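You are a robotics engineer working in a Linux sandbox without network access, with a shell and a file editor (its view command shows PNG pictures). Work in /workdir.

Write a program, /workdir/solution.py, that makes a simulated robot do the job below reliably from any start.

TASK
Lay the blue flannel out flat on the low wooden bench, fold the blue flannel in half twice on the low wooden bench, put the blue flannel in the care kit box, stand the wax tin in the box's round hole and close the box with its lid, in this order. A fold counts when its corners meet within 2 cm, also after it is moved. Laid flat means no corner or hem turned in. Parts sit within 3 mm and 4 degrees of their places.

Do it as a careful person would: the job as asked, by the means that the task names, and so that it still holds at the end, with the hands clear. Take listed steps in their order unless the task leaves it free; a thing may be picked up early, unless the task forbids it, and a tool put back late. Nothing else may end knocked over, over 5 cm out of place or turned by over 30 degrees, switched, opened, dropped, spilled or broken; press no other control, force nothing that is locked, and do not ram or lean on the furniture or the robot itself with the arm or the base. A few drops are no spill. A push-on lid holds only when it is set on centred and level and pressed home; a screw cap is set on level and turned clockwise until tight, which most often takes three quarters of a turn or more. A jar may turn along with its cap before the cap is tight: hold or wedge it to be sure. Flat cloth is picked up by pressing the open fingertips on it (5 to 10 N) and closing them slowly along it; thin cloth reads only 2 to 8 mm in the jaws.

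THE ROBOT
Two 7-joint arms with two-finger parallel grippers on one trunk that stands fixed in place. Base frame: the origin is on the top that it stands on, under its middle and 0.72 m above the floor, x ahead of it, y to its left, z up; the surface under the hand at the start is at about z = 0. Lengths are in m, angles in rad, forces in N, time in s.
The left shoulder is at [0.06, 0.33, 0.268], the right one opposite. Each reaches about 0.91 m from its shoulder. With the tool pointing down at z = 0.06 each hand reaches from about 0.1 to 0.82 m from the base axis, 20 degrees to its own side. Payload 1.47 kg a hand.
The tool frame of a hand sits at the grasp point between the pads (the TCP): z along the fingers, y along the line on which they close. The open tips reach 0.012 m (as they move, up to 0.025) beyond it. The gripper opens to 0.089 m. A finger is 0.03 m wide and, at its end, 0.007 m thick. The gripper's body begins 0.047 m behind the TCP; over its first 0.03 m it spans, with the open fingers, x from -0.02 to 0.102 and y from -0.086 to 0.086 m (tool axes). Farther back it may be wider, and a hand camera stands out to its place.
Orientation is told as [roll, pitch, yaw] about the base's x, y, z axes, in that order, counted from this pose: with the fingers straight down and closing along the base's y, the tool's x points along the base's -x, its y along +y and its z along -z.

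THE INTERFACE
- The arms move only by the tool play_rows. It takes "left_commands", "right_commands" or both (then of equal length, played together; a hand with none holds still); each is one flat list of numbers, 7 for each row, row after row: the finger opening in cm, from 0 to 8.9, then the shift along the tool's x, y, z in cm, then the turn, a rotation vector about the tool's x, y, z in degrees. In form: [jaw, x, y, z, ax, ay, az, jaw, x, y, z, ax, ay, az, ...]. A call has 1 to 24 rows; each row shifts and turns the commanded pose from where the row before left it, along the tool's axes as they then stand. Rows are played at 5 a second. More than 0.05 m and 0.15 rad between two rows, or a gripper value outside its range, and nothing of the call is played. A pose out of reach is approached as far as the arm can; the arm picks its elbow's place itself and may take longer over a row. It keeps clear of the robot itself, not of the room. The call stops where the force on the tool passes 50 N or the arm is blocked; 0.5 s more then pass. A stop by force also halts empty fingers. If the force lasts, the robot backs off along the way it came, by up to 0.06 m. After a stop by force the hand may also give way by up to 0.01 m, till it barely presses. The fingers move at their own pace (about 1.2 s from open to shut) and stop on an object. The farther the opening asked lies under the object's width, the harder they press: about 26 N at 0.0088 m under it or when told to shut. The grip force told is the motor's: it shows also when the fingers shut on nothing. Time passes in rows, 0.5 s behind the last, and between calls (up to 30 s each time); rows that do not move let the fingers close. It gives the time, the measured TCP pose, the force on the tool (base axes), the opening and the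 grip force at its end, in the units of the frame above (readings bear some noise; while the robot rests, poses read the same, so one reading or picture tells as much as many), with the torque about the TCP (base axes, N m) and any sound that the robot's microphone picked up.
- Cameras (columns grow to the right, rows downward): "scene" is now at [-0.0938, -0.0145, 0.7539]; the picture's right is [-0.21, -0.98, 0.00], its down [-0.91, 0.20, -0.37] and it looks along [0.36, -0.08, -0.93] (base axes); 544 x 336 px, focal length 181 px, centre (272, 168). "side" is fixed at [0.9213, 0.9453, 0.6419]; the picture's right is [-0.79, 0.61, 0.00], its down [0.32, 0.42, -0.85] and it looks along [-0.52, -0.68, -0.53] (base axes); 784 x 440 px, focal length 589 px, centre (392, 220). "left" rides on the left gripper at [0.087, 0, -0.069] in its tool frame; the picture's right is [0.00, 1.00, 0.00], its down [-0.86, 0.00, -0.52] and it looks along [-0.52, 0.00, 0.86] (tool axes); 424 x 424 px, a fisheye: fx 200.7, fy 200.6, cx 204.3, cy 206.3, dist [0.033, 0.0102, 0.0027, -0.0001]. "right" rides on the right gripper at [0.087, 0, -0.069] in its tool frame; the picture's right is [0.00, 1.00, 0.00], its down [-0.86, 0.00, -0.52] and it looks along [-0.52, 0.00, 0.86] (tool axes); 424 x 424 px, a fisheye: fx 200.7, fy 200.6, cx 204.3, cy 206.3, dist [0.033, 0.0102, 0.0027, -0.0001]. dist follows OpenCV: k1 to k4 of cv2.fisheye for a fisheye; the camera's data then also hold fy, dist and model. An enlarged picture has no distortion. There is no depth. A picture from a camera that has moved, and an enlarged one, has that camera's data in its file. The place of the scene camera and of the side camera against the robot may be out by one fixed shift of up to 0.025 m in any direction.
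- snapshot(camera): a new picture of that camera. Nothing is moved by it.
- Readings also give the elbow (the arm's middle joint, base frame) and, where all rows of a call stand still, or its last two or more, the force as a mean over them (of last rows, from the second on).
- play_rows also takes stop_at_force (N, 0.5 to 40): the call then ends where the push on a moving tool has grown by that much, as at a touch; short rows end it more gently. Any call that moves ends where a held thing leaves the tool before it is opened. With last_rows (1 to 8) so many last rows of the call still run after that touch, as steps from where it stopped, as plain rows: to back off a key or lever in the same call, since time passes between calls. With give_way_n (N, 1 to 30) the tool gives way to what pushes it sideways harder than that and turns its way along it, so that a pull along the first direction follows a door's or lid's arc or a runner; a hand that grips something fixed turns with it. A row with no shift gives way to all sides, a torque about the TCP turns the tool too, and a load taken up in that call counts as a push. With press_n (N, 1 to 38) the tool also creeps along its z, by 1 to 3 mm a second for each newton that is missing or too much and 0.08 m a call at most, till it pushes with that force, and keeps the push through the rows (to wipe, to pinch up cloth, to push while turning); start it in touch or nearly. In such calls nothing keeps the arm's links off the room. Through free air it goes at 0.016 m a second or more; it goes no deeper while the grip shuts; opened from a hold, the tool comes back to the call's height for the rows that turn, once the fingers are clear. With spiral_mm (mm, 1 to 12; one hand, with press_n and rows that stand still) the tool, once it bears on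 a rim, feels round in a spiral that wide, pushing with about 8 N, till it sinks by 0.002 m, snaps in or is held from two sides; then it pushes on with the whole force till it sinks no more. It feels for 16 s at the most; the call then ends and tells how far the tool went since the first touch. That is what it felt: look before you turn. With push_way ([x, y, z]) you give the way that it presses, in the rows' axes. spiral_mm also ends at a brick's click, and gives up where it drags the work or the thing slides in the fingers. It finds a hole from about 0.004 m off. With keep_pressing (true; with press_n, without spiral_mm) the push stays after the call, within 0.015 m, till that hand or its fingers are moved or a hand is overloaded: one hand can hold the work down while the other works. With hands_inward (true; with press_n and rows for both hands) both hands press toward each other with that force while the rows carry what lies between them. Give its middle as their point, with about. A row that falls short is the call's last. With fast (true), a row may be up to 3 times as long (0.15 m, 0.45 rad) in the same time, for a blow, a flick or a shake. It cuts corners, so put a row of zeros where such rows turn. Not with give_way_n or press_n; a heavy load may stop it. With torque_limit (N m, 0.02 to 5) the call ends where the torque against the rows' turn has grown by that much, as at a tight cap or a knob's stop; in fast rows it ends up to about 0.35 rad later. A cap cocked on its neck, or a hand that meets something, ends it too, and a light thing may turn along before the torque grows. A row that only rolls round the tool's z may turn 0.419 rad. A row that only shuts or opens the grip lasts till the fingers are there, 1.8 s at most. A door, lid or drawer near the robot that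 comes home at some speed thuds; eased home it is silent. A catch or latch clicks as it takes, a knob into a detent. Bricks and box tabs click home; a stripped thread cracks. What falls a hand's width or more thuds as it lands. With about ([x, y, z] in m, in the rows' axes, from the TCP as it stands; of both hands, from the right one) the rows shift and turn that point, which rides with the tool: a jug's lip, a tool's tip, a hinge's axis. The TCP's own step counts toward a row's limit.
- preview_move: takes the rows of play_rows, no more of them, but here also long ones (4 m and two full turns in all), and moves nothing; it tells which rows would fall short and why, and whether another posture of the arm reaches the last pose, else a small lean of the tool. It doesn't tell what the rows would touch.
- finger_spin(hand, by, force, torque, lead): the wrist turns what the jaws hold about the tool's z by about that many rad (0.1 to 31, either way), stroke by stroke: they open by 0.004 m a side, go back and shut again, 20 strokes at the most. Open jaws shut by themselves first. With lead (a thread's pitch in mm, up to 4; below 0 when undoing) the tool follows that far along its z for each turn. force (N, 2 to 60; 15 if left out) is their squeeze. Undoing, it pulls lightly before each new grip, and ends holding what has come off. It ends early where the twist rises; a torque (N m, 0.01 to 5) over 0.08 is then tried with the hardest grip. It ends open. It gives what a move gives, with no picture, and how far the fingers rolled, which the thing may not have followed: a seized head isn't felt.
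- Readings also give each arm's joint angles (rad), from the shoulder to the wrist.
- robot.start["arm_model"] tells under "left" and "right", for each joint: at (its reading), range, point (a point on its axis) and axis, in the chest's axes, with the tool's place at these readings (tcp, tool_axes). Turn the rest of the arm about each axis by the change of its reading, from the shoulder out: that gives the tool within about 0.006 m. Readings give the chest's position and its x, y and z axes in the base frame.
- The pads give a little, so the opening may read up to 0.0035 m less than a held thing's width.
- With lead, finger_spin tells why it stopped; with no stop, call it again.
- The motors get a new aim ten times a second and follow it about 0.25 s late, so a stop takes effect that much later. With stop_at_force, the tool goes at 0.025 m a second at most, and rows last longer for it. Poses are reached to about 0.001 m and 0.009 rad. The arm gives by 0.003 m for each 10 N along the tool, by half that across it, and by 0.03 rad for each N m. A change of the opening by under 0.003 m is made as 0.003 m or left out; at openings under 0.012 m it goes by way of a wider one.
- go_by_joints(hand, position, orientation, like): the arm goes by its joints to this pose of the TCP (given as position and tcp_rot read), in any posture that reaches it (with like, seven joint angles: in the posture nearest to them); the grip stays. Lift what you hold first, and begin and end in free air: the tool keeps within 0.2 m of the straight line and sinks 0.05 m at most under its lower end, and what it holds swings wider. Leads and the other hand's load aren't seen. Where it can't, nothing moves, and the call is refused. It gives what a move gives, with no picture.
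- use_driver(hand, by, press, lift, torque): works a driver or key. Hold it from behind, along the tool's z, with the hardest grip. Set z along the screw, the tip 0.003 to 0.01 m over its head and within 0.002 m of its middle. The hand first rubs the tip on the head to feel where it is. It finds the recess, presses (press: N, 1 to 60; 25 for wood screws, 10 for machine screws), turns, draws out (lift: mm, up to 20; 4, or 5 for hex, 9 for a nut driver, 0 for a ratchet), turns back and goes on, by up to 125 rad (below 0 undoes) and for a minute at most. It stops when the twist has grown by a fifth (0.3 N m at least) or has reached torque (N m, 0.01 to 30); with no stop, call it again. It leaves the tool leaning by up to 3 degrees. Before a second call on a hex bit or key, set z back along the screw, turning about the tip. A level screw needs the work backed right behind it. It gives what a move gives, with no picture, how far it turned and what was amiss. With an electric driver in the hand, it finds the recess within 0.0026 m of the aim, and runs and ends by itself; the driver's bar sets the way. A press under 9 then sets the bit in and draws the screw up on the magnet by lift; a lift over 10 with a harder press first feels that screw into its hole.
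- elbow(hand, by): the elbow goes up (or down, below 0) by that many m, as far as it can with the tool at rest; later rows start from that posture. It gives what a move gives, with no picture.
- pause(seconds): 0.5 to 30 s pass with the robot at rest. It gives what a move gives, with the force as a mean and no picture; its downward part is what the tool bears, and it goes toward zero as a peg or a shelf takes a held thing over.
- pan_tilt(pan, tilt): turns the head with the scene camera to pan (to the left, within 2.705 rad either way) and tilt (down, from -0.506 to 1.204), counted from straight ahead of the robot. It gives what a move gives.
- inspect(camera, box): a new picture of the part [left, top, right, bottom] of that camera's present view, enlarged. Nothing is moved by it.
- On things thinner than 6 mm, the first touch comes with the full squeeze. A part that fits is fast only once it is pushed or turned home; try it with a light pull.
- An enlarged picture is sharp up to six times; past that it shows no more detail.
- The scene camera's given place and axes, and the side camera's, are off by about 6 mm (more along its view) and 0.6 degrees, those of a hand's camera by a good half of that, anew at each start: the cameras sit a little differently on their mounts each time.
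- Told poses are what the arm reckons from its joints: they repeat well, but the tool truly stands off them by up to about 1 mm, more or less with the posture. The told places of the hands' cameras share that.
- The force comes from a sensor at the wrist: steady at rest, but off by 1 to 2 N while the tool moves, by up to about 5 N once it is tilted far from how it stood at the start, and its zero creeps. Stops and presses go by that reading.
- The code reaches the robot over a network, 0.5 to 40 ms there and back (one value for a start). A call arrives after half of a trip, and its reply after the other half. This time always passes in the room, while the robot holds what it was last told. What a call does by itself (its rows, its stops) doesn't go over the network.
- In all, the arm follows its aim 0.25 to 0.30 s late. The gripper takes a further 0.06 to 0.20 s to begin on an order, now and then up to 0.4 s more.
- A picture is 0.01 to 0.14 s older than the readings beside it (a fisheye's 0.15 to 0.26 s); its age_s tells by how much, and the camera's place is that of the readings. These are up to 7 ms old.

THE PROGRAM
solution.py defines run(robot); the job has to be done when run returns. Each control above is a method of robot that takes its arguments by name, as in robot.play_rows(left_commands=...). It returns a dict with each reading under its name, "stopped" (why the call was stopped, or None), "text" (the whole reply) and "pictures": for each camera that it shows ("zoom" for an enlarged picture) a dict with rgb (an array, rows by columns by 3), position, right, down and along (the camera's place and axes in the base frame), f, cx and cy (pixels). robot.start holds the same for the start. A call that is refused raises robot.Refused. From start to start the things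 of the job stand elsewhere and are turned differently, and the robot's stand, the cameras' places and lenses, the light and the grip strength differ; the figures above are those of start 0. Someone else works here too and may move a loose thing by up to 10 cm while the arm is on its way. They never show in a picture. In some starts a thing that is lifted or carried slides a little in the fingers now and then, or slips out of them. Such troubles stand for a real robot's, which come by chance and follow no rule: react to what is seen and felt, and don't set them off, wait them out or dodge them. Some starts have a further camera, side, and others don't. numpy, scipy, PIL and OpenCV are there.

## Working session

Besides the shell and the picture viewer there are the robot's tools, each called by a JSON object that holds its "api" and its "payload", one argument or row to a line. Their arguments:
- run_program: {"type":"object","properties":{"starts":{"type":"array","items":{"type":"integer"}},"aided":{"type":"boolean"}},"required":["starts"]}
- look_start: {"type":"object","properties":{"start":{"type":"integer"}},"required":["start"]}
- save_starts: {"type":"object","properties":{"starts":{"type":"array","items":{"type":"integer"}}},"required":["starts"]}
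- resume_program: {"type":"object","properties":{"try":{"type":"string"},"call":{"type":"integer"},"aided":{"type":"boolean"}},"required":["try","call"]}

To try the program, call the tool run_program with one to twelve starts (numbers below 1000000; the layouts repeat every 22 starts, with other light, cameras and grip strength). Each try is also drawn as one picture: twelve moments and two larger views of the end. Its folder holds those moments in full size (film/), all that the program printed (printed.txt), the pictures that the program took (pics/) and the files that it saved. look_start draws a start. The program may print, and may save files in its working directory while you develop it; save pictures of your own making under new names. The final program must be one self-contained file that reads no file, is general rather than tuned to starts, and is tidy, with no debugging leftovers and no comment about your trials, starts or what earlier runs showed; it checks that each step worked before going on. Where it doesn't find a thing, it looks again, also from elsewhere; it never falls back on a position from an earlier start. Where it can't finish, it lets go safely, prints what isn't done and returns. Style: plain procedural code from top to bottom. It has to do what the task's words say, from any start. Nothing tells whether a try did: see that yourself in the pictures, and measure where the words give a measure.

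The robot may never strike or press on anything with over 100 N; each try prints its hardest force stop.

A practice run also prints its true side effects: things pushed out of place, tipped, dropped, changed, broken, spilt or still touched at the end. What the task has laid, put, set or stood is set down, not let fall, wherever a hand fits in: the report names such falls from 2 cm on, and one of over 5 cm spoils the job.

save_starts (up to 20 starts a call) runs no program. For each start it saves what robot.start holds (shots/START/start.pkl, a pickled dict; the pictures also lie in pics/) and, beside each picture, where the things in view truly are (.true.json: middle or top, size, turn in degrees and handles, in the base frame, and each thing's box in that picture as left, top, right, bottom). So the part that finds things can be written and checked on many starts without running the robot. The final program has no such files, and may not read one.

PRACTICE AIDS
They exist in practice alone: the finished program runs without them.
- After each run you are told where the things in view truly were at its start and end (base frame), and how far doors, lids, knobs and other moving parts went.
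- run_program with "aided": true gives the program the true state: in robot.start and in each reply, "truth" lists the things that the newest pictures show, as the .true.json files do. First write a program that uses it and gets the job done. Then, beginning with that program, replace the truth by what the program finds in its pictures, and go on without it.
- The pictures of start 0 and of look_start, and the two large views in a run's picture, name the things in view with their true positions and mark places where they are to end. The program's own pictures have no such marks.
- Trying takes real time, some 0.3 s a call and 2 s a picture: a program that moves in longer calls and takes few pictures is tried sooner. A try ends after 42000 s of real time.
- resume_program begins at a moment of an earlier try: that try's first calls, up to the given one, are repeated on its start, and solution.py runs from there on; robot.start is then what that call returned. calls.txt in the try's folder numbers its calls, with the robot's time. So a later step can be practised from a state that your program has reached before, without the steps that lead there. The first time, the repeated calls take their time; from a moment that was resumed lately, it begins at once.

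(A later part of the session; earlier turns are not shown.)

```bash
cd /workdir && sed -n 1,350p src/clothact.py
```

```text
# ---------------------------------------------------------------- gripping the flannel

def come_down(grips):
    """From above onto the flannel, ready to stop at anything hard."""
    must(move({hand: changed(grip, z=0.05) for hand, grip in grips.items()}, jaw_step=0.02))
    if move(grips, step=0.01, stop_at_force=12):
        must(move(grips, step=0.005, stop_at_force=12))


def squeeze(tracks, press):
    """Presses the open fingertips on the cloth and shuts them along it."""
    if play({hand: track[:1] * 2 + track for hand, track in tracks.items()}, press_n=press):
        play({hand: [changed(measured(hand), jaw=min(p[6], width(hand))) for p in track] for hand, track in tracks.items()}, press_n=press)
    for _ in range(2):
        if min(ROBOT[hand + "_grasp_force"] for hand in tracks) < 15:
            call("pause", seconds=0.6)
    note_bite(tracks)


def with_opening(p, jaw):
    """The pose with another opening and the fingertips as high as before: wide open, the fingers reach less far."""
    return np.r_[p[:3] + tool_axes(p)[:, 2] * np.interp(jaw, (0.04, 0.06, 0.075, OPEN), (0, 0.004, 0.008, 0.013)), p[3:6], jaw]


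def levelled(grips):
    """Presses the open fingertips on the cloth; returns the grips rolled so that both fingers of each hand bear alike."""
    come_down({hand: with_opening(grip, grip[6]) for hand, grip in grips.items()})
    free = {hand: np.array(ROBOT[hand + "_torque"]) for hand in grips}
    for _ in range(2):
        play({hand: [with_opening(grip, grip[6])] * 4 for hand, grip in grips.items()}, press_n=7)
        twist = {hand: (ROBOT[hand + "_torque"] - free[hand])[:2] @ heading(grip[3]) for hand, grip in grips.items()}
        log("twist", twist)
        grips = {hand: tipped(grip, -left_of(heading(grip[3])), 0.04 * twist[hand]) for hand, grip in grips.items()}
    return grips


def shutting(grip):
    return [with_opening(grip, jaw) for jaw in (*np.linspace(grip[6], 0.013, 4), 0)]


def gather(grips, press=7):
    """Pushes the flannel up into a ridge between the fingertips."""
    squeeze({hand: shutting(grip) for hand, grip in levelled(grips).items()}, press)


def skim(grips, most):
    """Gathers the top of the flannel alone, with no more push than it takes. A hand that gets too little tries again a
    little farther in, one that gets too much tries clear of the ridge that it has made."""
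    for thickest in (most, most, most, 0.012):
        STAT.append("skim")
        gather(grips, 4.5)
        ways = {hand: left_of(heading(grip[3])) for hand, grip in grips.items()}
        grips = {hand: changed(grip, xy=grip[:2] + ways[hand] * np.copysign(0.023 if width(hand) > most else 0.005, ways[hand] @ (AT["flannel"] - grip[:2])))
                 for hand, grip in grips.items() if not 0.00195 < width(hand) < thickest}
        if not grips:
            return
        let_go(grips, 0.035)
    raise Trouble("the fingers caught nothing")


def scoop(hand, grip, inward):
    """One finger pushes the edge of the layers up against the other, which holds them down and gives way a little, so that
    the top layer doesn't bunch."""
    jaws = np.r_[np.arange(grip[6], 0.0125, -0.005), 0, 0]
    shares = np.minimum((grip[6] - jaws) / (grip[6] - 0.007), 1)
    come_down({hand: grip})
    squeeze({hand: [changed(grip, xy=grip[:2] + inward * share * ((grip[6] - 0.007) / 2 + V["draw"]), jaw=jaw) for jaw, share in zip(jaws, shares)]}, 8)


def let_go(hands, opening=0.04, press=3):
    """Opens the fingers while they press, which flattens what they held, and draws the hands up."""
    jaws = [0, 0, 0, *np.linspace(0.0133, opening, round(opening / 0.013))]
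    play({hand: [with_opening(measured(hand), jaw) for jaw in jaws] for hand in hands}, press_n=press)
    up = {hand: [changed(measured(hand), z=0.035, jaw=opening), leaned(hand, changed(measured(hand), z=0.1, jaw=opening, toward=(0, 0)))] for hand in hands}
    if move(up, step=[0.015, 0.04]):
        must(move(up, step=[0.015, 0.04]))


def free_hands():
    """Sets down whatever the hands hold, opens them and raises them, away from the other arm's shoulder."""
    for hand in sorted(HANDS, key=lambda hand: np.linalg.norm(measured(hand)[:2] - SHOULDER[other(hand)])):
        if holds(hand) and not holds(other(hand)):
            move({hand: changed(measured(hand), z=0.007)}, step=0.02, stop_at_force=5)
        if JAW[hand] == 0:
            move({hand: changed(measured(hand), jaw=width(hand) + 0.025)}, rest=2)
        p = measured(hand)
        out = p[:2] - SHOULDER[other(hand)]
        if p[2] < 0.09 or np.linalg.norm(out) < 0.22:
            clear = changed(p, xy=p[:2] + unit(out) * max(0.26 - np.linalg.norm(out), 0), z=max(p[2], 0.12), toward=(0, 0))
            move({hand: leaned(hand, clear)}, step=0.02, stop_at_force=20)


# ---------------------------------------------------------------- laying the flannel flat
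# A corner has its point, its two hems, and a side: which of them leads to the corner that the other hand takes.

def carried(p, pivot, to, turn):
    """A pose after the flannel has been turned about the pivot and brought with it to another place."""
    return np.r_[to + spun(p[:2] - pivot, turn), p[2], p[3] + turn, spun(p[4:6], turn), p[6]]


def carried_corner(corner, to):
    """A gripped corner as it lies when the hand has gone on to another pose."""
    grip, turn = corner["grip"], to[3] - corner["grip"][3]
    return dict(corner, grip=to, point=to[:2] + spun(corner["point"] - grip[:2], turn), hems=spun(corner["hems"], turn))


def with_grip(corner, misses):
    """The corner with a grip across a hem, short of the tip, the outer finger just off the cloth and the inner one clear of
    folds. After a miss it is the other hem, after more the bite is wider."""
    side, wider = corner["side"], 0.01 * min(misses // 2, 2)
    side ^= int(corner["runs"][1 - side] < min(40, corner["runs"][side])) ^ misses % 2
    hem = corner["hems"][side]
    return dict(corner, grip=pose(corner["point"] + V["along"] * hem + (0.015 + wider / 2) * left_of(hem) * (1 - 2 * side), 0.007, angle_of(hem), 0.04 + wider))


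def dragged(hand, corner, anchor):
    """The hand's pose when it has dragged a gripped corner away from the anchor."""
    end = drag_end(hand, anchor, corner["grip"][:2])
    return pose(end, 0.02, corner["grip"][3] + wrap(angle_of(anchor - end) - angle_of(corner["hems"].sum(0))), 0)


def spread_plan(corners, first, held):
    """The paths of both hands till the flannel lies at the work place, or None. The first hand brings its corner to held
    before the other takes its own."""
    trailing = 1 - 2 * corners["right"]["side"]
    centre, along = work_place(trailing)
    back = trailing * left_of(along)
    line = centre - back * (SIDE / 2 - 0.012)
    taken = {**corners, first: carried_corner(corners[first], held)}
    across = unit(taken["left"]["grip"][:2] - taken["right"]["grip"][:2])
    half, paths = (SIDE - sum((corner["grip"][:2] - corner["point"]) @ corner["hems"][corner["side"]] for corner in taken.values())) / 2, {}
    for hand, sign in zip(HANDS, (1, -1)):
        grip, hem = taken[hand]["grip"], taken[hand]["hems"][taken[hand]["side"]]
        yaw = grip[3] + wrap(angle_of(-sign * across) - angle_of(hem)) + wrap(angle_of(along) - angle_of(across))
        taking = [corners[hand]["grip"], held, held] if hand == first else [changed(grip, z=ABSENT), changed(grip, z=0.1), grip]
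        paths[hand] = taking + [changed(grip, xy=grip[:2] - 0.008 * sign * across, z=0.12, jaw=0),
                                pose(line + 0.36 * back + (half - 0.024) * sign * along, 0.275, yaw, 0), pose(line + half * sign * along, 0.01, yaw, 0)]
    paths = best_turns(paths)
    return paths and {"paths": paths, "centre": centre, "along": along, "back": back, "line": line,
                      "halves": half + np.array([-0.029, -0.02, -0.013, -0.008, -0.004, -0.001, 0.002, 0.0045, 0.007])}


def tease(corners):
    """Presses shut fingertips on the very tips of corners and draws them out of the heap, clear of its pleats."""
    paths = {}
    for hand, corner in corners.items():
        out, straighter = -unit(corner["hems"].sum(0)), int(np.argmax(corner["runs"]))
        way = spun(-corner["hems"][straighter], 0.8 - 1.6 * straighter)
        choices = [free_stretch(hand, corner["point"] - 0.005 * out, spun(way, turn), V["tease"] - 0.02 * abs(turn), -5, 0.015) for turn in (0, 0.4, -0.4, 0.8, -0.8, 1.2, -1.2)]
        paths[hand] = max(choices, key=lambda path: np.linalg.norm(path[2] - path[1]) if path else -1)
        STAT.append("tease %s%s(%d,%d):%.0f" % (hand[0], corner_name(corner["point"]), *corner["runs"], 1000 * np.linalg.norm(paths[hand][2] - paths[hand][1]) if paths[hand] else -1))
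    if len(paths) > 1 and all(paths.values()):
        before, after = (np.linalg.norm((paths["left"][k] - paths["right"][k])[:2]) for k in (1, 2))
        share = np.clip((0.272 - before) / max(after - before, 0.001), 0.4, 1)
        STAT.append("share%.2f" % share)
        paths = {hand: [*path[:2], path[1] + share * (path[2] - path[1])] for hand, path in paths.items()}
    if not stroke(paths, 5) and len(paths) > 1:
        STAT.append("singly")
        for hand, path in paths.items():
            stroke({hand: path}, 5)


def take_corner(hand, corner, misses):
    """Tells whether the fingers got a sound bite. They don't shut on more than one layer: that would tangle the flannel."""
    grip = corner["grip"]
    travel({hand: changed(grip, z=0.1)})
    come_down({hand: grip})
    play({hand: [grip] * 4}, press_n=7)
    STAT.append("(%d,%d)z%.1f" % (*corner["runs"], 1000 * measured(hand)[2]))
    if measured(hand)[2] > V["thick"] + 0.0005 * misses:
        must(move({hand: leaned(hand, changed(grip, z=0.1, toward=(0, 0)))}))
        tease({hand: corner})
        return False
    squeeze({hand: list(np.linspace(changed(grip, z=measured(hand)[2]), changed(grip, z=measured(hand)[2], jaw=0), 5))}, 7)
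    if 0.0017 < width(hand) < 0.012:
        return True
    let_go([hand], grip[6])
    return False


def first_corner(view, misses):
    """Chooses two neighbouring corners. Returns the hand that takes the surer one, the corners, the plan, and whether the
    second has to be looked for again once the first has been pulled."""
    found, outline = corners_around("left", view["outline"])
    lid_gaps = point_gaps(outline, footprint("lid"))
    under_lid = lid_gaps.min() < 0.012
    for doubt, a, b in neighbours(found, outline)[:8]:
        for corners in sorted(({"left": a, "right": b}, {"left": b, "right": a}), key=lambda c: -pair_room(c["left"]["point"], c["right"]["point"])):
            corners = {hand: with_grip(corner, misses) for hand, corner in corners.items()}
            room = {hand: min(finger_room(corner["grip"]) - 0.002, reach_room(hand, corner["point"], 0.04) + 0.02) for hand, corner in corners.items()}
            first = min(HANDS, key=lambda hand: corners[hand]["doubt"] + 100 * (room[hand] < 0) + 3.5 * (hand == "right")
                        + 8 * (under_lid and np.linalg.norm(corners[hand]["point"] - outline[lid_gaps.argmin()]) < 0.12))
            if room[first] < 0 or corners[first]["doubt"] > 4.5:
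                continue
            grip, away = corners[first]["grip"], corners[first]["grip"][:2] - corners[other(first)]["grip"][:2]
            if not under_lid and room[other(first)] > 0 and doubt < 6.5 and pair_room(corners["left"]["point"], corners["right"]["point"]) > -0.06:
                for pull in np.maximum(np.array([0.14, 0.18, 0.21, 0.24]) - np.linalg.norm(away), 0):
                    held = changed(grip, xy=grip[:2] + unit(away) * pull, z=0.012, jaw=0)
                    plan = finger_room(held) > 0 and spread_plan(corners, first, held)
                    if plan:
                        note_pair(corners, first, held)
                        return first, corners, plan, pull > 0.045
            tail = lid_gaps.argmin() if under_lid else np.linalg.norm(outline - grip[:2], axis=1).argmax()
            held = dragged(first, corners[first], outline[tail])
            moved = carried_corner(corners[first], held)
            hem = unit(moved["hems"].sum(0) + moved["hems"][moved["side"]])
            corners[other(first)] = with_grip({"point": moved["point"] + 0.28 * hem, "hems": np.array([-hem, -hem]), "runs": (0, 0), "side": 1 - moved["side"]}, 0)
            plan = spread_plan(corners, first, held)
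            log("pair", doubt, first, corners, held, bool(plan))
            if plan:
                note_pair(corners, first, held)
                return first, corners, plan, True
    raise Trouble("no corner can be taken")


def second_corner(first, corner, near, misses):
    """Looks with the free hand for the neighbour of the corner that the first hand holds."""
    hand, choices = other(first), []
    for found, side in product(corners_around(hand, rectangle(near, 0, (0.21, 0.21)))[0], (0, 1)):
        chord = corner["point"] - found["point"]
        misfit = max(np.linalg.norm(chord) - 0.305, 0) * 200 + max(0.23 - np.linalg.norm(chord), 0) * 20 + 2.5 * (1 - found["hems"][side] @ unit(chord))
        choices.append((found["doubt"] + misfit + 10 * min(np.linalg.norm(found["point"] - near), 0.1) + (side == corner["side"]), dict(found, side=side)))
    for (doubt, found), more in product(sorted(choices, key=lambda choice: choice[0]), (0, 1)):
        if doubt < 8 and np.linalg.norm(corner["point"] - found["point"]) > 0.12:
            corners = {first: dict(corner, side=1 - found["side"]), hand: with_grip(found, misses + more)}
            plan = finger_room(corners[hand]["grip"]) > 0.002 and reach_room(hand, found["point"], 0.04) > -0.02 and spread_plan(corners, first, corner["grip"])
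            log("second", doubt, corners[hand], bool(plan))
            if plan:
                note_pair(corners, first, corner["grip"])
                return corners, plan
    raise Trouble("no second corner can be taken")


def trail(hand, end):
    """Lays what hangs from one hand out in a line, from above the anchor to the end."""
    must(move({hand: [leaned(hand, changed(end, xy=hanging_anchor(hand), z=0.3)), end]}, step=0.035))
    AT["flannel"] = (hanging_anchor(hand) + end[:2]) / 2


def hanging_anchor(hand):
    return work_place(-1)[0] + np.array([0.04, -0.17] if hand == "left" else [0.0, 0.19])


def pull_taut(plan):
    """Moves the raised hands apart till the hem between them pulls; returns half their distance."""
    tops, along = {hand: path[4] for hand, path in plan["paths"].items()}, plan["along"]
    middle, pulls = (tops["left"][:2] + tops["right"][:2]) / 2, []
    for half in plan["halves"]:
        must(move({hand: leaned(hand, changed(tops[hand], xy=middle + sign * along * half)) for hand, sign in zip(HANDS, (1, -1))}))
        pulls.append((np.array(ROBOT["right_wrist_force"]) - ROBOT["left_wrist_force"])[:2] @ along / 2)
        if pulls[-1] > min(pulls[0], 0.3) + 0.6:
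            break
    log("span", 2 * half, np.round(pulls, 2))
    STAT.append("span%.0f" % (2000 * half))
    return half - 0.002 * (pulls[-1] > 2)


def lay_out(plan):
    """Lifts the flannel by the two corners held and lays it down, its lower hem grazing the bench so that it trails."""
    paths, along, back = plan["paths"], plan["along"], plan["back"]
    must(move({hand: path[3] for hand, path in paths.items()}, step=0.025))
    if not all(map(holds, HANDS)):
        raise Trouble("a corner slipped out of the fingers")
    half = pull_taut(plan)
    spy("taut", np.r_[plan["line"] + 0.3 * back, 0.15], 0.32)
    must(move({hand: [leaned(hand, changed(paths[hand][5], xy=plan["line"] + back * behind + sign * along * half, z=z))
                      for behind, z in plan.get("descent", ((0.22, 0.237), (0.03, 0.022), (0, 0.007)))] for hand, sign in zip(HANDS, (1, -1))}, step=0.03))
    let_go(HANDS)
    AT["flannel"], AT["hem"], AT["creases"] = plan["centre"], -back, plan.get("creases", [])


def spread(view, misses, teased):
    """Takes the flannel by two neighbouring corners and lays it out; tells what came of it. Where one slips, the other is kept."""
    first, corners, plan, look_again = first_corner(view, misses)
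    pleated = {hand: corner for hand, corner in corners.items() if "doubt" in corner and min(corner["runs"]) < (52, 32, 0)[min(teased, 2)]}
    if pleated and view["area"] < 0.9 * SIDE**2:
        tease(pleated)
        return "teased"
    path = plan["paths"][first]
    corner, near = dict(corners[first], grip=path[0]), corners[other(first)]["point"]
    if not take_corner(first, corner, misses):
        return "missed"
    misses = 0
    must(move({first: [changed(p, z=0.012 + 0.018 * look_again, jaw=0) for p in path[:2]] + [path[1]]}, step=0.025))
    for _ in range(4):
        if look_again:
            corners, plan = second_corner(first, carried_corner(corner, measured(first)), near, misses)
        hand, look_again, corner = other(first), True, dict(corner, side=corners[first]["side"])
        corners = {first: corner, hand: dict(corners[hand], grip=plan["paths"][hand][2])}
        near = corners[hand]["point"]
        if not take_corner(hand, corners[hand], misses):
            misses += 1
            continue
        try:
            lay_out(plan)
            return "spread"
        except Trouble:
            STAT.append("slip")
            if holds("left") == holds("right"):
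                raise
        first = "left" if holds("left") else "right"
        corner = corners[first]
        move({other(first): leaned(other(first), changed(measured(other(first)), z=max(measured(other(first))[2], 0.12), jaw=0.04))})
        travel({})
        end = dragged(first, carried_corner(corner, measured(first)), hanging_anchor(first))
        end[3] = within_turn(first, end[:2], end[3])
        trail(first, end)
        near = end[:2] + 0.26 * unit(hanging_anchor(first) - end[:2])
    raise Trouble("the flannel would not spread")


def peel_plan(view, out):
    """Two places on the flannel along the side that faces out, and the hands' paths from there to the work place; or None."""
    spots = view["points"][cv2.distanceTransform(view["mask"], cv2.DIST_L2, 3) > 24][::3, :2]
    if not len(spots):
        return None
    ends = np.array([spots[(spots @ (out + 0.7 * sign * left_of(out))).argmax()] for sign in (1, -1)])
    ends = max(ends, ends[::-1], key=lambda ends: pair_room(*ends))
    across, half = unit(ends[0] - ends[1]), np.linalg.norm(ends[0] - ends[1]) / 2
    if not 0.04 < half < 0.135:
        return None
    trailing = -np.sign(left_of(across) @ out)
    centre, along = work_place(trailing)
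    back, turn = trailing * left_of(along), wrap(angle_of(along) - angle_of(across))
    line, lean = centre - back * (SIDE / 2 - 0.03), np.clip(10 * (0.075 - half), 0, 0.25)
    for askew in sorted(product((0, 1.1, -1.1), repeat=2), key=np.linalg.norm):
        paths = {}
        for hand, end, sign, by in zip(HANDS, ends, (1, -1), askew):
            yaw = angle_of(-sign * across) + by
            grip = leaned(hand, pose(end, 0.005, yaw, 0.035, -lean * heading(yaw)))
            top, down = (leaned(hand, pose(line + behind * back + half * sign * along, z, yaw + turn, 0, -lean * heading(yaw + turn)))
                         for behind, z in ((0.36, 0.34), (0, 0.01)))
            paths[hand] = [changed(grip, z=0.1), grip, grip, leaned(hand, changed(grip, z=0.16, jaw=0)), top, down]
        paths = all(finger_room(path[1]) > 0.002 and reach_room(hand, path[1][:2], 0.04) > 0 for hand, path in paths.items()) and best_turns(paths)
        if paths:
            STAT.append("askew%.1f/%.1f" % askew)
            return {"paths": paths, "centre": centre, "along": along, "back": back, "line": line, "halves": np.arange(half - 0.002, 0.137, 0.006),
                    "creases": [spun(way, turn) for way in AT.get("creases", []) if way @ out > -0.7], "descent": ((0.24, 0.27), (0.01, 0.04), (-0.008, 0.025), (0, 0.007))}
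    return None


def peel(view):
    """Lifts the flannel by two places of its top layer, so that its folds fall open, and lays it out. It is taken at the
    side opposite its last crease, else at its longest. Tells whether the hands had room to."""
    sides = np.roll(frame_of(view), -1, 0) - frame_of(view)
    outs = np.array([-left_of(unit(side)) for side in sides])
    for k in np.argsort(outs @ (AT["creases"][-1] + AT["creases"][0] / 2) if AT.get("creases") else -np.linalg.norm(sides, axis=1)):
        plan = peel_plan(view, outs[k])
        if plan:
```

```bash
cd /workdir && sed -n 350,690p src/clothact.py
```

```text
        if plan:
            STAT.append("peel%.0f/%.0f" % (np.degrees(angle_of(outs[k])), 2000 * plan["halves"][0] + 4))
            travel({hand: path[0] for hand, path in plan["paths"].items()})
            skim({hand: path[1] for hand, path in plan["paths"].items()}, 0.0052 if len(AT.get("creases", [])) == 2 else 0.0033)
            lay_out(plan)
            return True
    return False


def drag_out(view):
    """Lifts the flannel with the left hand, wherever there is room to take it, and lays it down in a line."""
    depth = cv2.distanceTransform(view["mask"], cv2.DIST_L2, 3)
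    spots = view["points"][depth > min(28, 0.7 * depth.max())][::7, :2]
    gaps = np.array([point_gaps(spots, thing) for thing in things()])
    gaps[0] = np.abs(gaps[0] + WALL / 2)
    room = np.minimum(gaps.min(0) - 0.035, 0.75 - np.linalg.norm(spots - SHOULDER["left"], axis=1))
    free_corner = view["centre"] - 0.04 * sum(AT.pop("creases", []))
    spot = spots[(np.linalg.norm(spots - view["centre"], axis=1) + 5 * (spots - view["centre"]) @ (free_corner - view["centre"]) + 10 * np.minimum(room, 0)).argmax()]
    grip = best_turn("left", leaned("left", pose(spot, 0.01, angle_of(np.subtract(*frame_of(view)[:2])), 0.035)))
    travel({"left": changed(grip, z=0.1)})
    skim({"left": grip}, 0.0033)
    must(move({"left": leaned("left", changed(grip, z=0.2, jaw=0))}, step=0.03))
    anchor = hanging_anchor("left")
    end = drag_end("left", anchor, anchor)
    yaw = within_turn("left", end, grip[3])
    must(move({"left": leaned("left", pose((anchor + end) / 2, 0.41, yaw, 0))}, rest=4))
    trail("left", pose(end, 0.008, yaw, 0))
    let_go(["left"])


def stroke(paths, press):
    """Glides shut fingertips over the flannel, which lays over what stands up, then presses and draws them on. Tells
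    whether they had room to."""
    paths = all(paths.values()) and (best_turns(paths) if len(paths) > 1 else {hand: best_turn(hand, path) for hand, path in paths.items()})
    if not paths:
        return False
    travel({hand: leaned(hand, changed(path[0], z=0.08)) for hand, path in paths.items()})
    come_down({hand: path[0] for hand, path in paths.items()})
    must(move({hand: path[1] for hand, path in paths.items()}, step=0.008))
    rows = max(7, int(np.linalg.norm([path[2] - path[1] for path in paths.values()], axis=1).max() / 0.007))
    play({hand: [path[1]] * 3 + list(np.linspace(path[1], path[2], rows)) for hand, path in paths.items()}, press_n=press)
    must(move({hand: [changed(measured(hand), z=0.04), leaned(hand, changed(measured(hand), z=0.1, jaw=0.04))] for hand in paths}))
    return True


def free_stretch(hand, start, way, length, lead=0, height=0.007):
    """Where a stroke comes down to a height, lead millimetres along its way, and the ends of as much of it as there is
    room for; or None."""
    stops = [leaned(hand, pose(start + 0.001 * k * way, 0.005, angle_of(way) + np.pi / 2, 0)) for k in range(min(lead, 0), round(1000 * length) + 1)]
    stops = stops[:np.cumprod([finger_room(p) > 0.002 and reach_room(hand, p[:2], 0.06) > 0 for p in stops]).sum()]
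    return stops and [changed(stops[:max(lead, 0) + 1][-1], z=height), stops[:max(-lead, 0) + 1][-1], stops[-1]]


def smooth(view, done):
    """Strokes the two corners of a hem outward; done holds the ways that the stroked hems faced. First comes the hem that
    the hands held, which stands up in a ridge and is pushed over inward before it is drawn out, then the shortest hem,
    then the opposite one."""
    corners, kind = corners_of(view), len(done) % 3
    lengths, outward = side_lengths(corners), np.array([-left_of(unit(side)) for side in np.roll(corners, -1, 0) - corners])
    for k in np.argsort(lengths if kind == 1 else outward @ (done[-1] if kind else -AT.get("hem", outward[0]))):
        ends, paths = max(corners[[[k, (k + 1) % 4], [(k + 1) % 4, k]]], key=lambda ends: pair_room(*ends)), {}
        for hand, (end, far) in zip(HANDS, (ends, ends[::-1])):
            diagonal, apart = unit(end - corners.mean(0)), unit(end - far)
            if kind:
                paths[hand] = free_stretch(hand, end - 0.012 * diagonal, unit(diagonal + 0.75 * apart), 0.028 + 0.6 * (SIDE - lengths[k]), -30)
            else:
                paths[hand] = free_stretch(hand, end - 0.016 * apart - 0.001 * (V["lead"] + 3) * outward[k], unit(outward[k] + 0.2 * apart),
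                                           0.001 * V["lead"] + 0.012 + SIDE - min(lengths[k - 1], lengths[k - 3]), V["lead"], 0.017)
        if stroke(paths, 4):
            STAT.append("hem%d %.0f " % (kind, 1000 * lengths[k]) + "/".join("%s%s:%.0f" % (h[0], corner_name(e), 1000 * np.linalg.norm(paths[h][2][:2] - paths[h][1][:2])) for h, e in zip(HANDS, ends)))
            return done.append(outward[k])
    raise Trouble("no hem can be stroked")


def skew(view):
    """By how much the diagonal from the first corner is longer than the other."""
    corners = corners_of(view)
    return np.linalg.norm(corners[0] - corners[2]) - np.linalg.norm(corners[1] - corners[3])


def diagonal_turn(view):
    """The direction of the diagonal from the first corner as a doubled angle, so that the other diagonal has the opposite one."""
    corners = corners_of(view)
    return heading(2 * angle_of(corners[0] - corners[2]))


def square_up(view, excess):
    """Stretches the diagonal that is too short: cloth gives on the bias, and the corners of a skewed square don't meet in a fold."""
    corners, k, pull = corners_of(view), int(excess > 0), abs(excess) / 3.1 + 0.0035
    for inset in (0.045, 0.065, 0.085):
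        for ends in sorted(corners[[[k, k + 2], [k + 2, k]]], key=lambda ends: -pair_room(*ends)):
            ways = [unit(end - corners.mean(0)) for end in ends]
            if stroke({hand: free_stretch(hand, end - inset * way, way, pull) for hand, end, way in zip(HANDS, ends, ways)}, 5):
                STAT.append("diag %s%s in%.0f pull%.1f" % (corner_name(ends[0]), corner_name(ends[1]), 1000 * inset, 1000 * pull))
                return
    raise Trouble("the flannel can't be pulled square")


# ---------------------------------------------------------------- folding the flannel

def tipped(p, way, angle):
    """The pose with the wrist tipped along way about the fingertips."""
    return pose_of(p[:3], Rot.from_rotvec(np.r_[left_of(way) * angle, 0]).as_matrix() @ tool_axes(p), p[3], p[6])


def leave_crease(hands, way, ahead, rise, opening):
    """Opens the fingers backward and draws the hands away forward, so that the crease lies down."""
    paths = {}
    for hand in hands:
        p = changed(measured(hand), jaw=0.016)
        closing = tool_axes(p)[:, 1]
        p[:3] -= 0.004 * closing * np.sign(closing[:2] @ way)
        away = changed(p, xy=p[:2] + ahead * way, z=p[2] + rise, jaw=opening)
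        paths[hand] = [p, away, leaned(hand, changed(away, z=0.1, toward=(0, 0)))]
    must(move({hand: path[0] for hand, path in paths.items()}, rest=2))
    must(move({hand: path[1:] for hand, path in paths.items()}, step=[0.008, 0.03]))


def fold_plan(grips, thick, tip, outlook):
    """The hands' paths for a fold: they take the flannel on the line of the fold, lift it till both halves hang, and lay
    them down together, tipped forward. The half that faces along the way comes to lie underneath."""
    hang = (SIDE - grips["left"][6]) / 2
    landing = ((hang + 0.08, hang + 0.029, 0), (hang - 0.01, hang - 0.015, 0.3 * tip), (0.025, 0.019 + thick, tip), (0, 0.008 + thick, tip))
    middle, way, turn = landing_place(grips, landing, outlook)
    pivot, crease, paths = (grips["left"][:2] + grips["right"][:2]) / 2, middle + crease_ahead(grips) * way, {}
    share = next((share for share in (1, 0.8, 0.6, 0.4, 0.2) if all(
        within_reach(hand, tipped(carried(grip, pivot, crease + 0.035 * way, turn), way, share * tip)) for hand, grip in grips.items())), 0)
    STAT.append("way%.0f turn%.0f tip%.2f" % (np.degrees(angle_of(way)), np.degrees(turn), share * tip))
    for hand, grip in grips.items():
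        down = [tipped(changed(carried(grip, pivot, crease - behind * way, turn), z=z, jaw=0), way, share * angle) for behind, z, angle in landing]
        top = changed(grip, z=down[0][2], jaw=0)
        paths[hand] = np.array([grip, top, carried(top, pivot, (pivot + crease - landing[0][0] * way) / 2, turn / 2)] + down)
    paths = best_turns(paths)
    if paths is None:
        raise Trouble("the hands have no room to fold")
    log("fold paths", paths, way_gap(paths["left"], paths["right"]))
    return {"paths": paths, "pivot": pivot, "middle": middle, "way": way, "turn": turn}


def fold(plan, take, creases):
    """creases: the ways that the creases face which the flannel has already."""
    paths = plan["paths"]
    travel({hand: changed(path[0], z=0.1) for hand, path in paths.items()})
    take({hand: path[0] for hand, path in paths.items()})
    for hand, path in paths.items():
        inward = unit(plan["pivot"] - path[0, :2])
        path[:, :2] += spun(inward * ((measured(hand) - path[0])[:2] @ inward - 0.0005), path[:, 3] - path[0, 3])
    spy("fold pinched", np.r_[plan["pivot"], 0.02], 0.17)
    AT["flannel"], AT["creases"] = plan["middle"], [spun(known, plan["turn"]) for known in creases] + [plan["way"]]
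    must(move({hand: path[1:4] for hand, path in paths.items()}, step=0.025, rest=2))
    note_bite(paths)
    must(move({hand: path[4:] for hand, path in paths.items()}, step=0.02))
    spy("fold landed", np.r_[plan["middle"], 0.01], 0.18)
    leave_crease(HANDS, plan["way"], 0.0355, 0.006, 0.036)


def take_single(grips):
    gather(grips)
    note_gather(grips)
    if not all(0.0015 < width(hand) < 0.006 and measured(hand)[2] < 0.0032 for hand in HANDS):
        let_go(HANDS, grips["left"][6], 7)
        raise Trouble("the fingers got a poor bite")


def take_double(grips, hem_hand):
    """Gathers both layers. At the hems the lower one would stay behind, so the upper is first slid inward; then the hand
    rolls outward, and the corners of its pads bear on the bared edge of the lower one."""
    crease_hand, inward = other(hem_hand), heading(grips[hem_hand][3])
    for least in (0.0033, 0.0033, 0.0026):
        STAT.append("\n   d%.0f r%.2f" % (1000 * V["drag"], V["roll"]))
        level = levelled({**grips, hem_hand: changed(grips[hem_hand], xy=grips[hem_hand][:2] - V["drag"] * inward, z=0.008, toward=(0, 0))})
        start, holding = (changed(level[hand], z=measured(hand)[2]) for hand in (hem_hand, crease_hand))
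        note_view(hem_hand, "landed")
        slid = changed(start, xy=grips[hem_hand][:2])
        play({hem_hand: [start] * 2 + list(np.linspace(start, slid, 6)), crease_hand: [holding] * 8}, press_n=V["light"])
        note_view(hem_hand, "slid")
        rolled = changed(tipped(slid, -inward, V["roll"]), z=slid[2] + 0.015 * V["roll"] - 0.001)
        play({hem_hand: list(np.linspace(slid, rolled, 4)), crease_hand: [holding] * 4}, press_n=V["light"])
        note_view(hem_hand, "rolled")
        rolled, holding = changed(rolled, z=measured(hem_hand)[2] + 0.001), changed(holding, z=measured(crease_hand)[2] + 0.001)
        if V["twice"]:
            squeeze({hem_hand: shutting(rolled)}, 7)
            note_view(hem_hand, "scored")
            play({hem_hand: [rolled if k else changed(rolled, jaw=0) for k in range(3)]}, press_n=5)
            play({hem_hand: list(np.linspace(rolled, slid, 4)) + list(np.linspace(slid, start, 5))}, press_n=V["light"])
            note_view(hem_hand, "back")
            squeeze({hem_hand: shutting(changed(start, z=start[2] + 0.001)), crease_hand: shutting(holding)}, 11)
            must(move({hem_hand: changed(tipped(measured(hem_hand), -inward, V["roll"]), z=0.01)}))
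        else:
            squeeze({hem_hand: shutting(rolled), crease_hand: shutting(holding)}, 8)
        note_gather(grips, hem_hand)
        if least < width(hem_hand) < 0.009 and 0.0018 < width(crease_hand) < 0.009:
            return
        let_go(HANDS, 0.045, 7)
    raise Trouble("the fingers got a poor bite")


def fold_first(view):
    """What a side lacks in length is curled up at the hem that the hands held, so its true middle lies toward that hem."""
    corners, held = corners_of(view), AT.get("hem", np.zeros(2))
    sides = (np.roll(corners, -1, 0) - corners) / side_lengths(corners)[:, None]
    curled = np.clip(SIDE + 0.0015 - side_lengths(corners), 0, 0.01) * (sides @ held)
    mids = (corners + np.roll(corners, -1, 0) + curled[:, None] * sides) / 2
    k = max(range(4), key=lambda k: pair_room(mids[k], mids[k - 2]))
    along, grips = unit(mids[k] - mids[k - 2]), {}
    for hand, mid, sign in zip(HANDS, (mids[k], mids[k - 2]), (1, -1)):
        choices = [pose(mid - sign * inset * along, 0.007, angle_of(along), 0.045) for inset in (0.012, 0.02, 0.028, 0.036)]
        grips[hand] = max(choices, key=lambda grip: min(finger_room(grip), 0.006))
    plan = fold_plan(grips, 0.0015, 0.35, lambda middle, way, turn: before_second(middle, way) - 0.015 * (spun(way, -turn) @ held > 0.5))
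    if spun(plan["way"], -plan["turn"]) @ held > 0.5: STAT.append("UNDER")
    fold(plan, take_single, [])


def edge_toward(view, out):
    """The middle of the side of the flannel that faces about this way, on its very edge, and the side's normal."""
    corners = corners_of(view)
    sides = np.roll(corners, -1, 0) - corners
    k = cross(out, sides / side_lengths(corners)[:, None]).argmax()
    mid, out = corners[k] + sides[k] / 2, -left_of(unit(sides[k]))
    d = view["outline"] - mid
    near = (np.abs(cross(out, d)) < 0.02) & (np.abs(d @ out) < 0.04)
    return mid + out * np.median(d[near] @ out), out


def fold_second(view):
    crease, hem = (edge_toward(view, sign * AT["creases"][0])[0] for sign in (1, -1))
    middle, across = (crease + hem) / 2, unit(hem - crease)
    hem_hand = "left" if second_room(middle, across) > second_room(middle, -across) else "right"
    STAT.append("hem %s" % hem_hand[0])
    grips = {hem_hand: pose(hem - (V["in"] + 0.015 * np.cos(V["roll"])) * across, 0.012, angle_of(-across), 0.045, V["roll"] * across),
             other(hem_hand): pose(crease + 0.017 * across, 0.012, angle_of(across), 0.045, -0.25 * across)}
    plan = fold_plan(grips, 0.0034, 0.55, lambda middle, way, turn: before_box(middle, way))
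    fold(plan, lambda grips: take_double(grips, hem_hand), AT["creases"][:1])


def dress(view):
    """Strokes the top corner of the folded flannel outward, which lays it down if it stands up."""
    corners, boxed = corners_of(view), lies_in_box(view)
    corner = corners[(corners @ sum(AT["creases"])).argmin()]
    out = unit(corner - corners.mean(0))
    path = [leaned("left", pose(corner + ahead * out, FLOOR * boxed + z, angle_of(out) + np.pi / 2, 0))
            for ahead, z in ((-0.05, 0.012), (-0.03, 0.0075), (-0.015, 0.006), (-0.006, 0.0055), (0.002, 0.0055))]
    path = [p for p in path if (inside(felt_outline(), rectangle(p, p[3], (0.03, 0.016))) if boxed else finger_room(p)) > 0.001]
    if len(path) > 1:
        path = best_turn("left", path)
        travel({"left": changed(path[0], z=0.08)})
        come_down({"left": path[0]})
        STAT.append("dress%d %s" % (len(path), "stop" if move({"left": path[1:]}, step=0.005, rest=2, stop_at_force=4) else ""))
        show("dressed", "left"); STAT.append("F%.1f" % ROBOT["left_wrist_force"][2])
        must(move({"left": [changed(measured("left"), z=0.04), leaned("left", changed(measured("left"), z=0.1, jaw=0.04))]}))


def into_box(view):
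    """Takes the folded flannel by its last crease and draws it low over the box's near wall onto the felt."""
    crease, out = edge_toward(view, AT["creases"][1])
    aside = -np.sign(left_of(out) @ AT["creases"][0]) * 0.015
    point, (felt, forward) = crease + aside * left_of(out), way_into_box()
    grip = pose(point - 0.011 * out, 0.01, angle_of(out) + np.pi / 2, 0.042, 0.07 * out)
    held = changed(grip, xy=point - (0.02 + V["draw"]) * out, z=0.04, jaw=0, toward=(0, 0))
    yaw = grip[3] + wrap(angle_of(forward) - angle_of(out))
    over = [leaned("left", pose(felt + aside * left_of(forward) + ahead * forward, z, yaw, 0))
            for ahead, z in ((-0.17, 0.035), (-0.135, 0.07), (-0.07, 0.07), (0.01, 0.05), (0.055, 0.016))]
    path = best_turn("left", [grip, held] + over)
    travel({"left": changed(path[0], z=0.1)})
    scoop("left", path[0], -out)
    must(move({"left": path[1]}, step=0.015, rest=2))
    note_bite(["left"])
    spy("scoop lifted", np.r_[point - 0.04 * out, 0.02], 0.12)
    if not holds("left"):
        raise Trouble("the fingers caught nothing")
    AT["flannel"], AT["creases"] = felt, [spun(way, yaw - grip[3]) for way in AT["creases"]]
    must(move({"left": path[2:]}, step=0.02))
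    note_bite(["left"])
    spy("box landed", np.r_[felt, 0.03], 0.16)
    leave_crease(["left"], forward, 0.02, 0.025, 0.026)


def felt_outline():
    return rectangle(way_into_box()[0], AT["box"][2], (0.2, 0.2))


def lies_in_box(view):
    return inside(felt_outline(), view["outline"]) > -0.003


def pack_flannel():
    """Looks at the flannel and does the next thing that it needs, till it lies in the box, folded twice."""
    folds, expected, failures, spreads, misses, teased, stroked, pulls, grain, upset, dressed = -1, -1, 0, 0, 0, 0, [], 0, np.zeros(2), False, False
    while ROBOT["clock"] < V["limit"] + 50 * expected * (not dressed):
        try:
            if upset:
                free_hands()
                find_things(sweep(0))
            view, upset = see_flannel((0.39, 0.39, 0.33, 0.26)[expected + 1]), False
            shown = folds_shown(view)
            cloth_stat(shown, view)
            if expected == 2 and len(AT.get("creases", [])) == 2: stack_stat()
            if shown is None or shown > expected or (shown == 0 and not stroked) or (shown == folds and failures > 3):
                shown = -1
            if view["area"] > 0.7 * SIDE**2:
                AT["creases"] = []
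            failures *= shown == folds
            folds, expected = shown, shown + 1
            grain = grain * bool(stroked) + skew(view) * diagonal_turn(view) * (pulls == 0)
            excess = skew(view) + 0.003 * np.sign(grain @ diagonal_turn(view))
            if folds == 0 and abs(excess) > 0.003 + 0.001 * pulls and pulls < 3:
                pulls, expected = pulls + 1, 0
                square_up(view, excess)
            elif folds == 0:
                fold_first(view)
            elif folds == 1:
                stroked, pulls, dressed = [], 0, False
                fold_second(view)
            elif folds == 2:
                expected, dressed = 2, not dressed
                if dressed:
                    dress(view)
                    continue
                locate("box")
                if lies_in_box(view):
                    return
                into_box(view)
            elif view["area"] > (0.95 if stroked else 0.8) * SIDE**2 and squarely(view) and len(stroked) < 4 and failures < 2:
                smooth(view, stroked)
            elif AT.get("creases") or failures > 1 or misses + teased > 4 or spreads > 3 or point_gaps(view["outline"], footprint("box")).min() < -0.02:
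                spreads, misses, teased, stroked, pulls, failures = 0, 0, 0, [], 0, 0
                if not peel(view):
                    STAT.append("drag out")
                    drag_out(view)
            else:
                spreads, stroked, pulls = spreads + 1, [], 0
                outcome, failures = spread(view, misses, teased), 0
                spreads, misses, teased = (spreads, 0, 0) if outcome == "spread" else (spreads - 1, misses + (outcome == "missed"), teased + 1)
        except Trouble as trouble:
            note_trouble(trouble)
            failures, upset = failures + 1, True
    raise Trouble("the flannel would not lie as it should")
```

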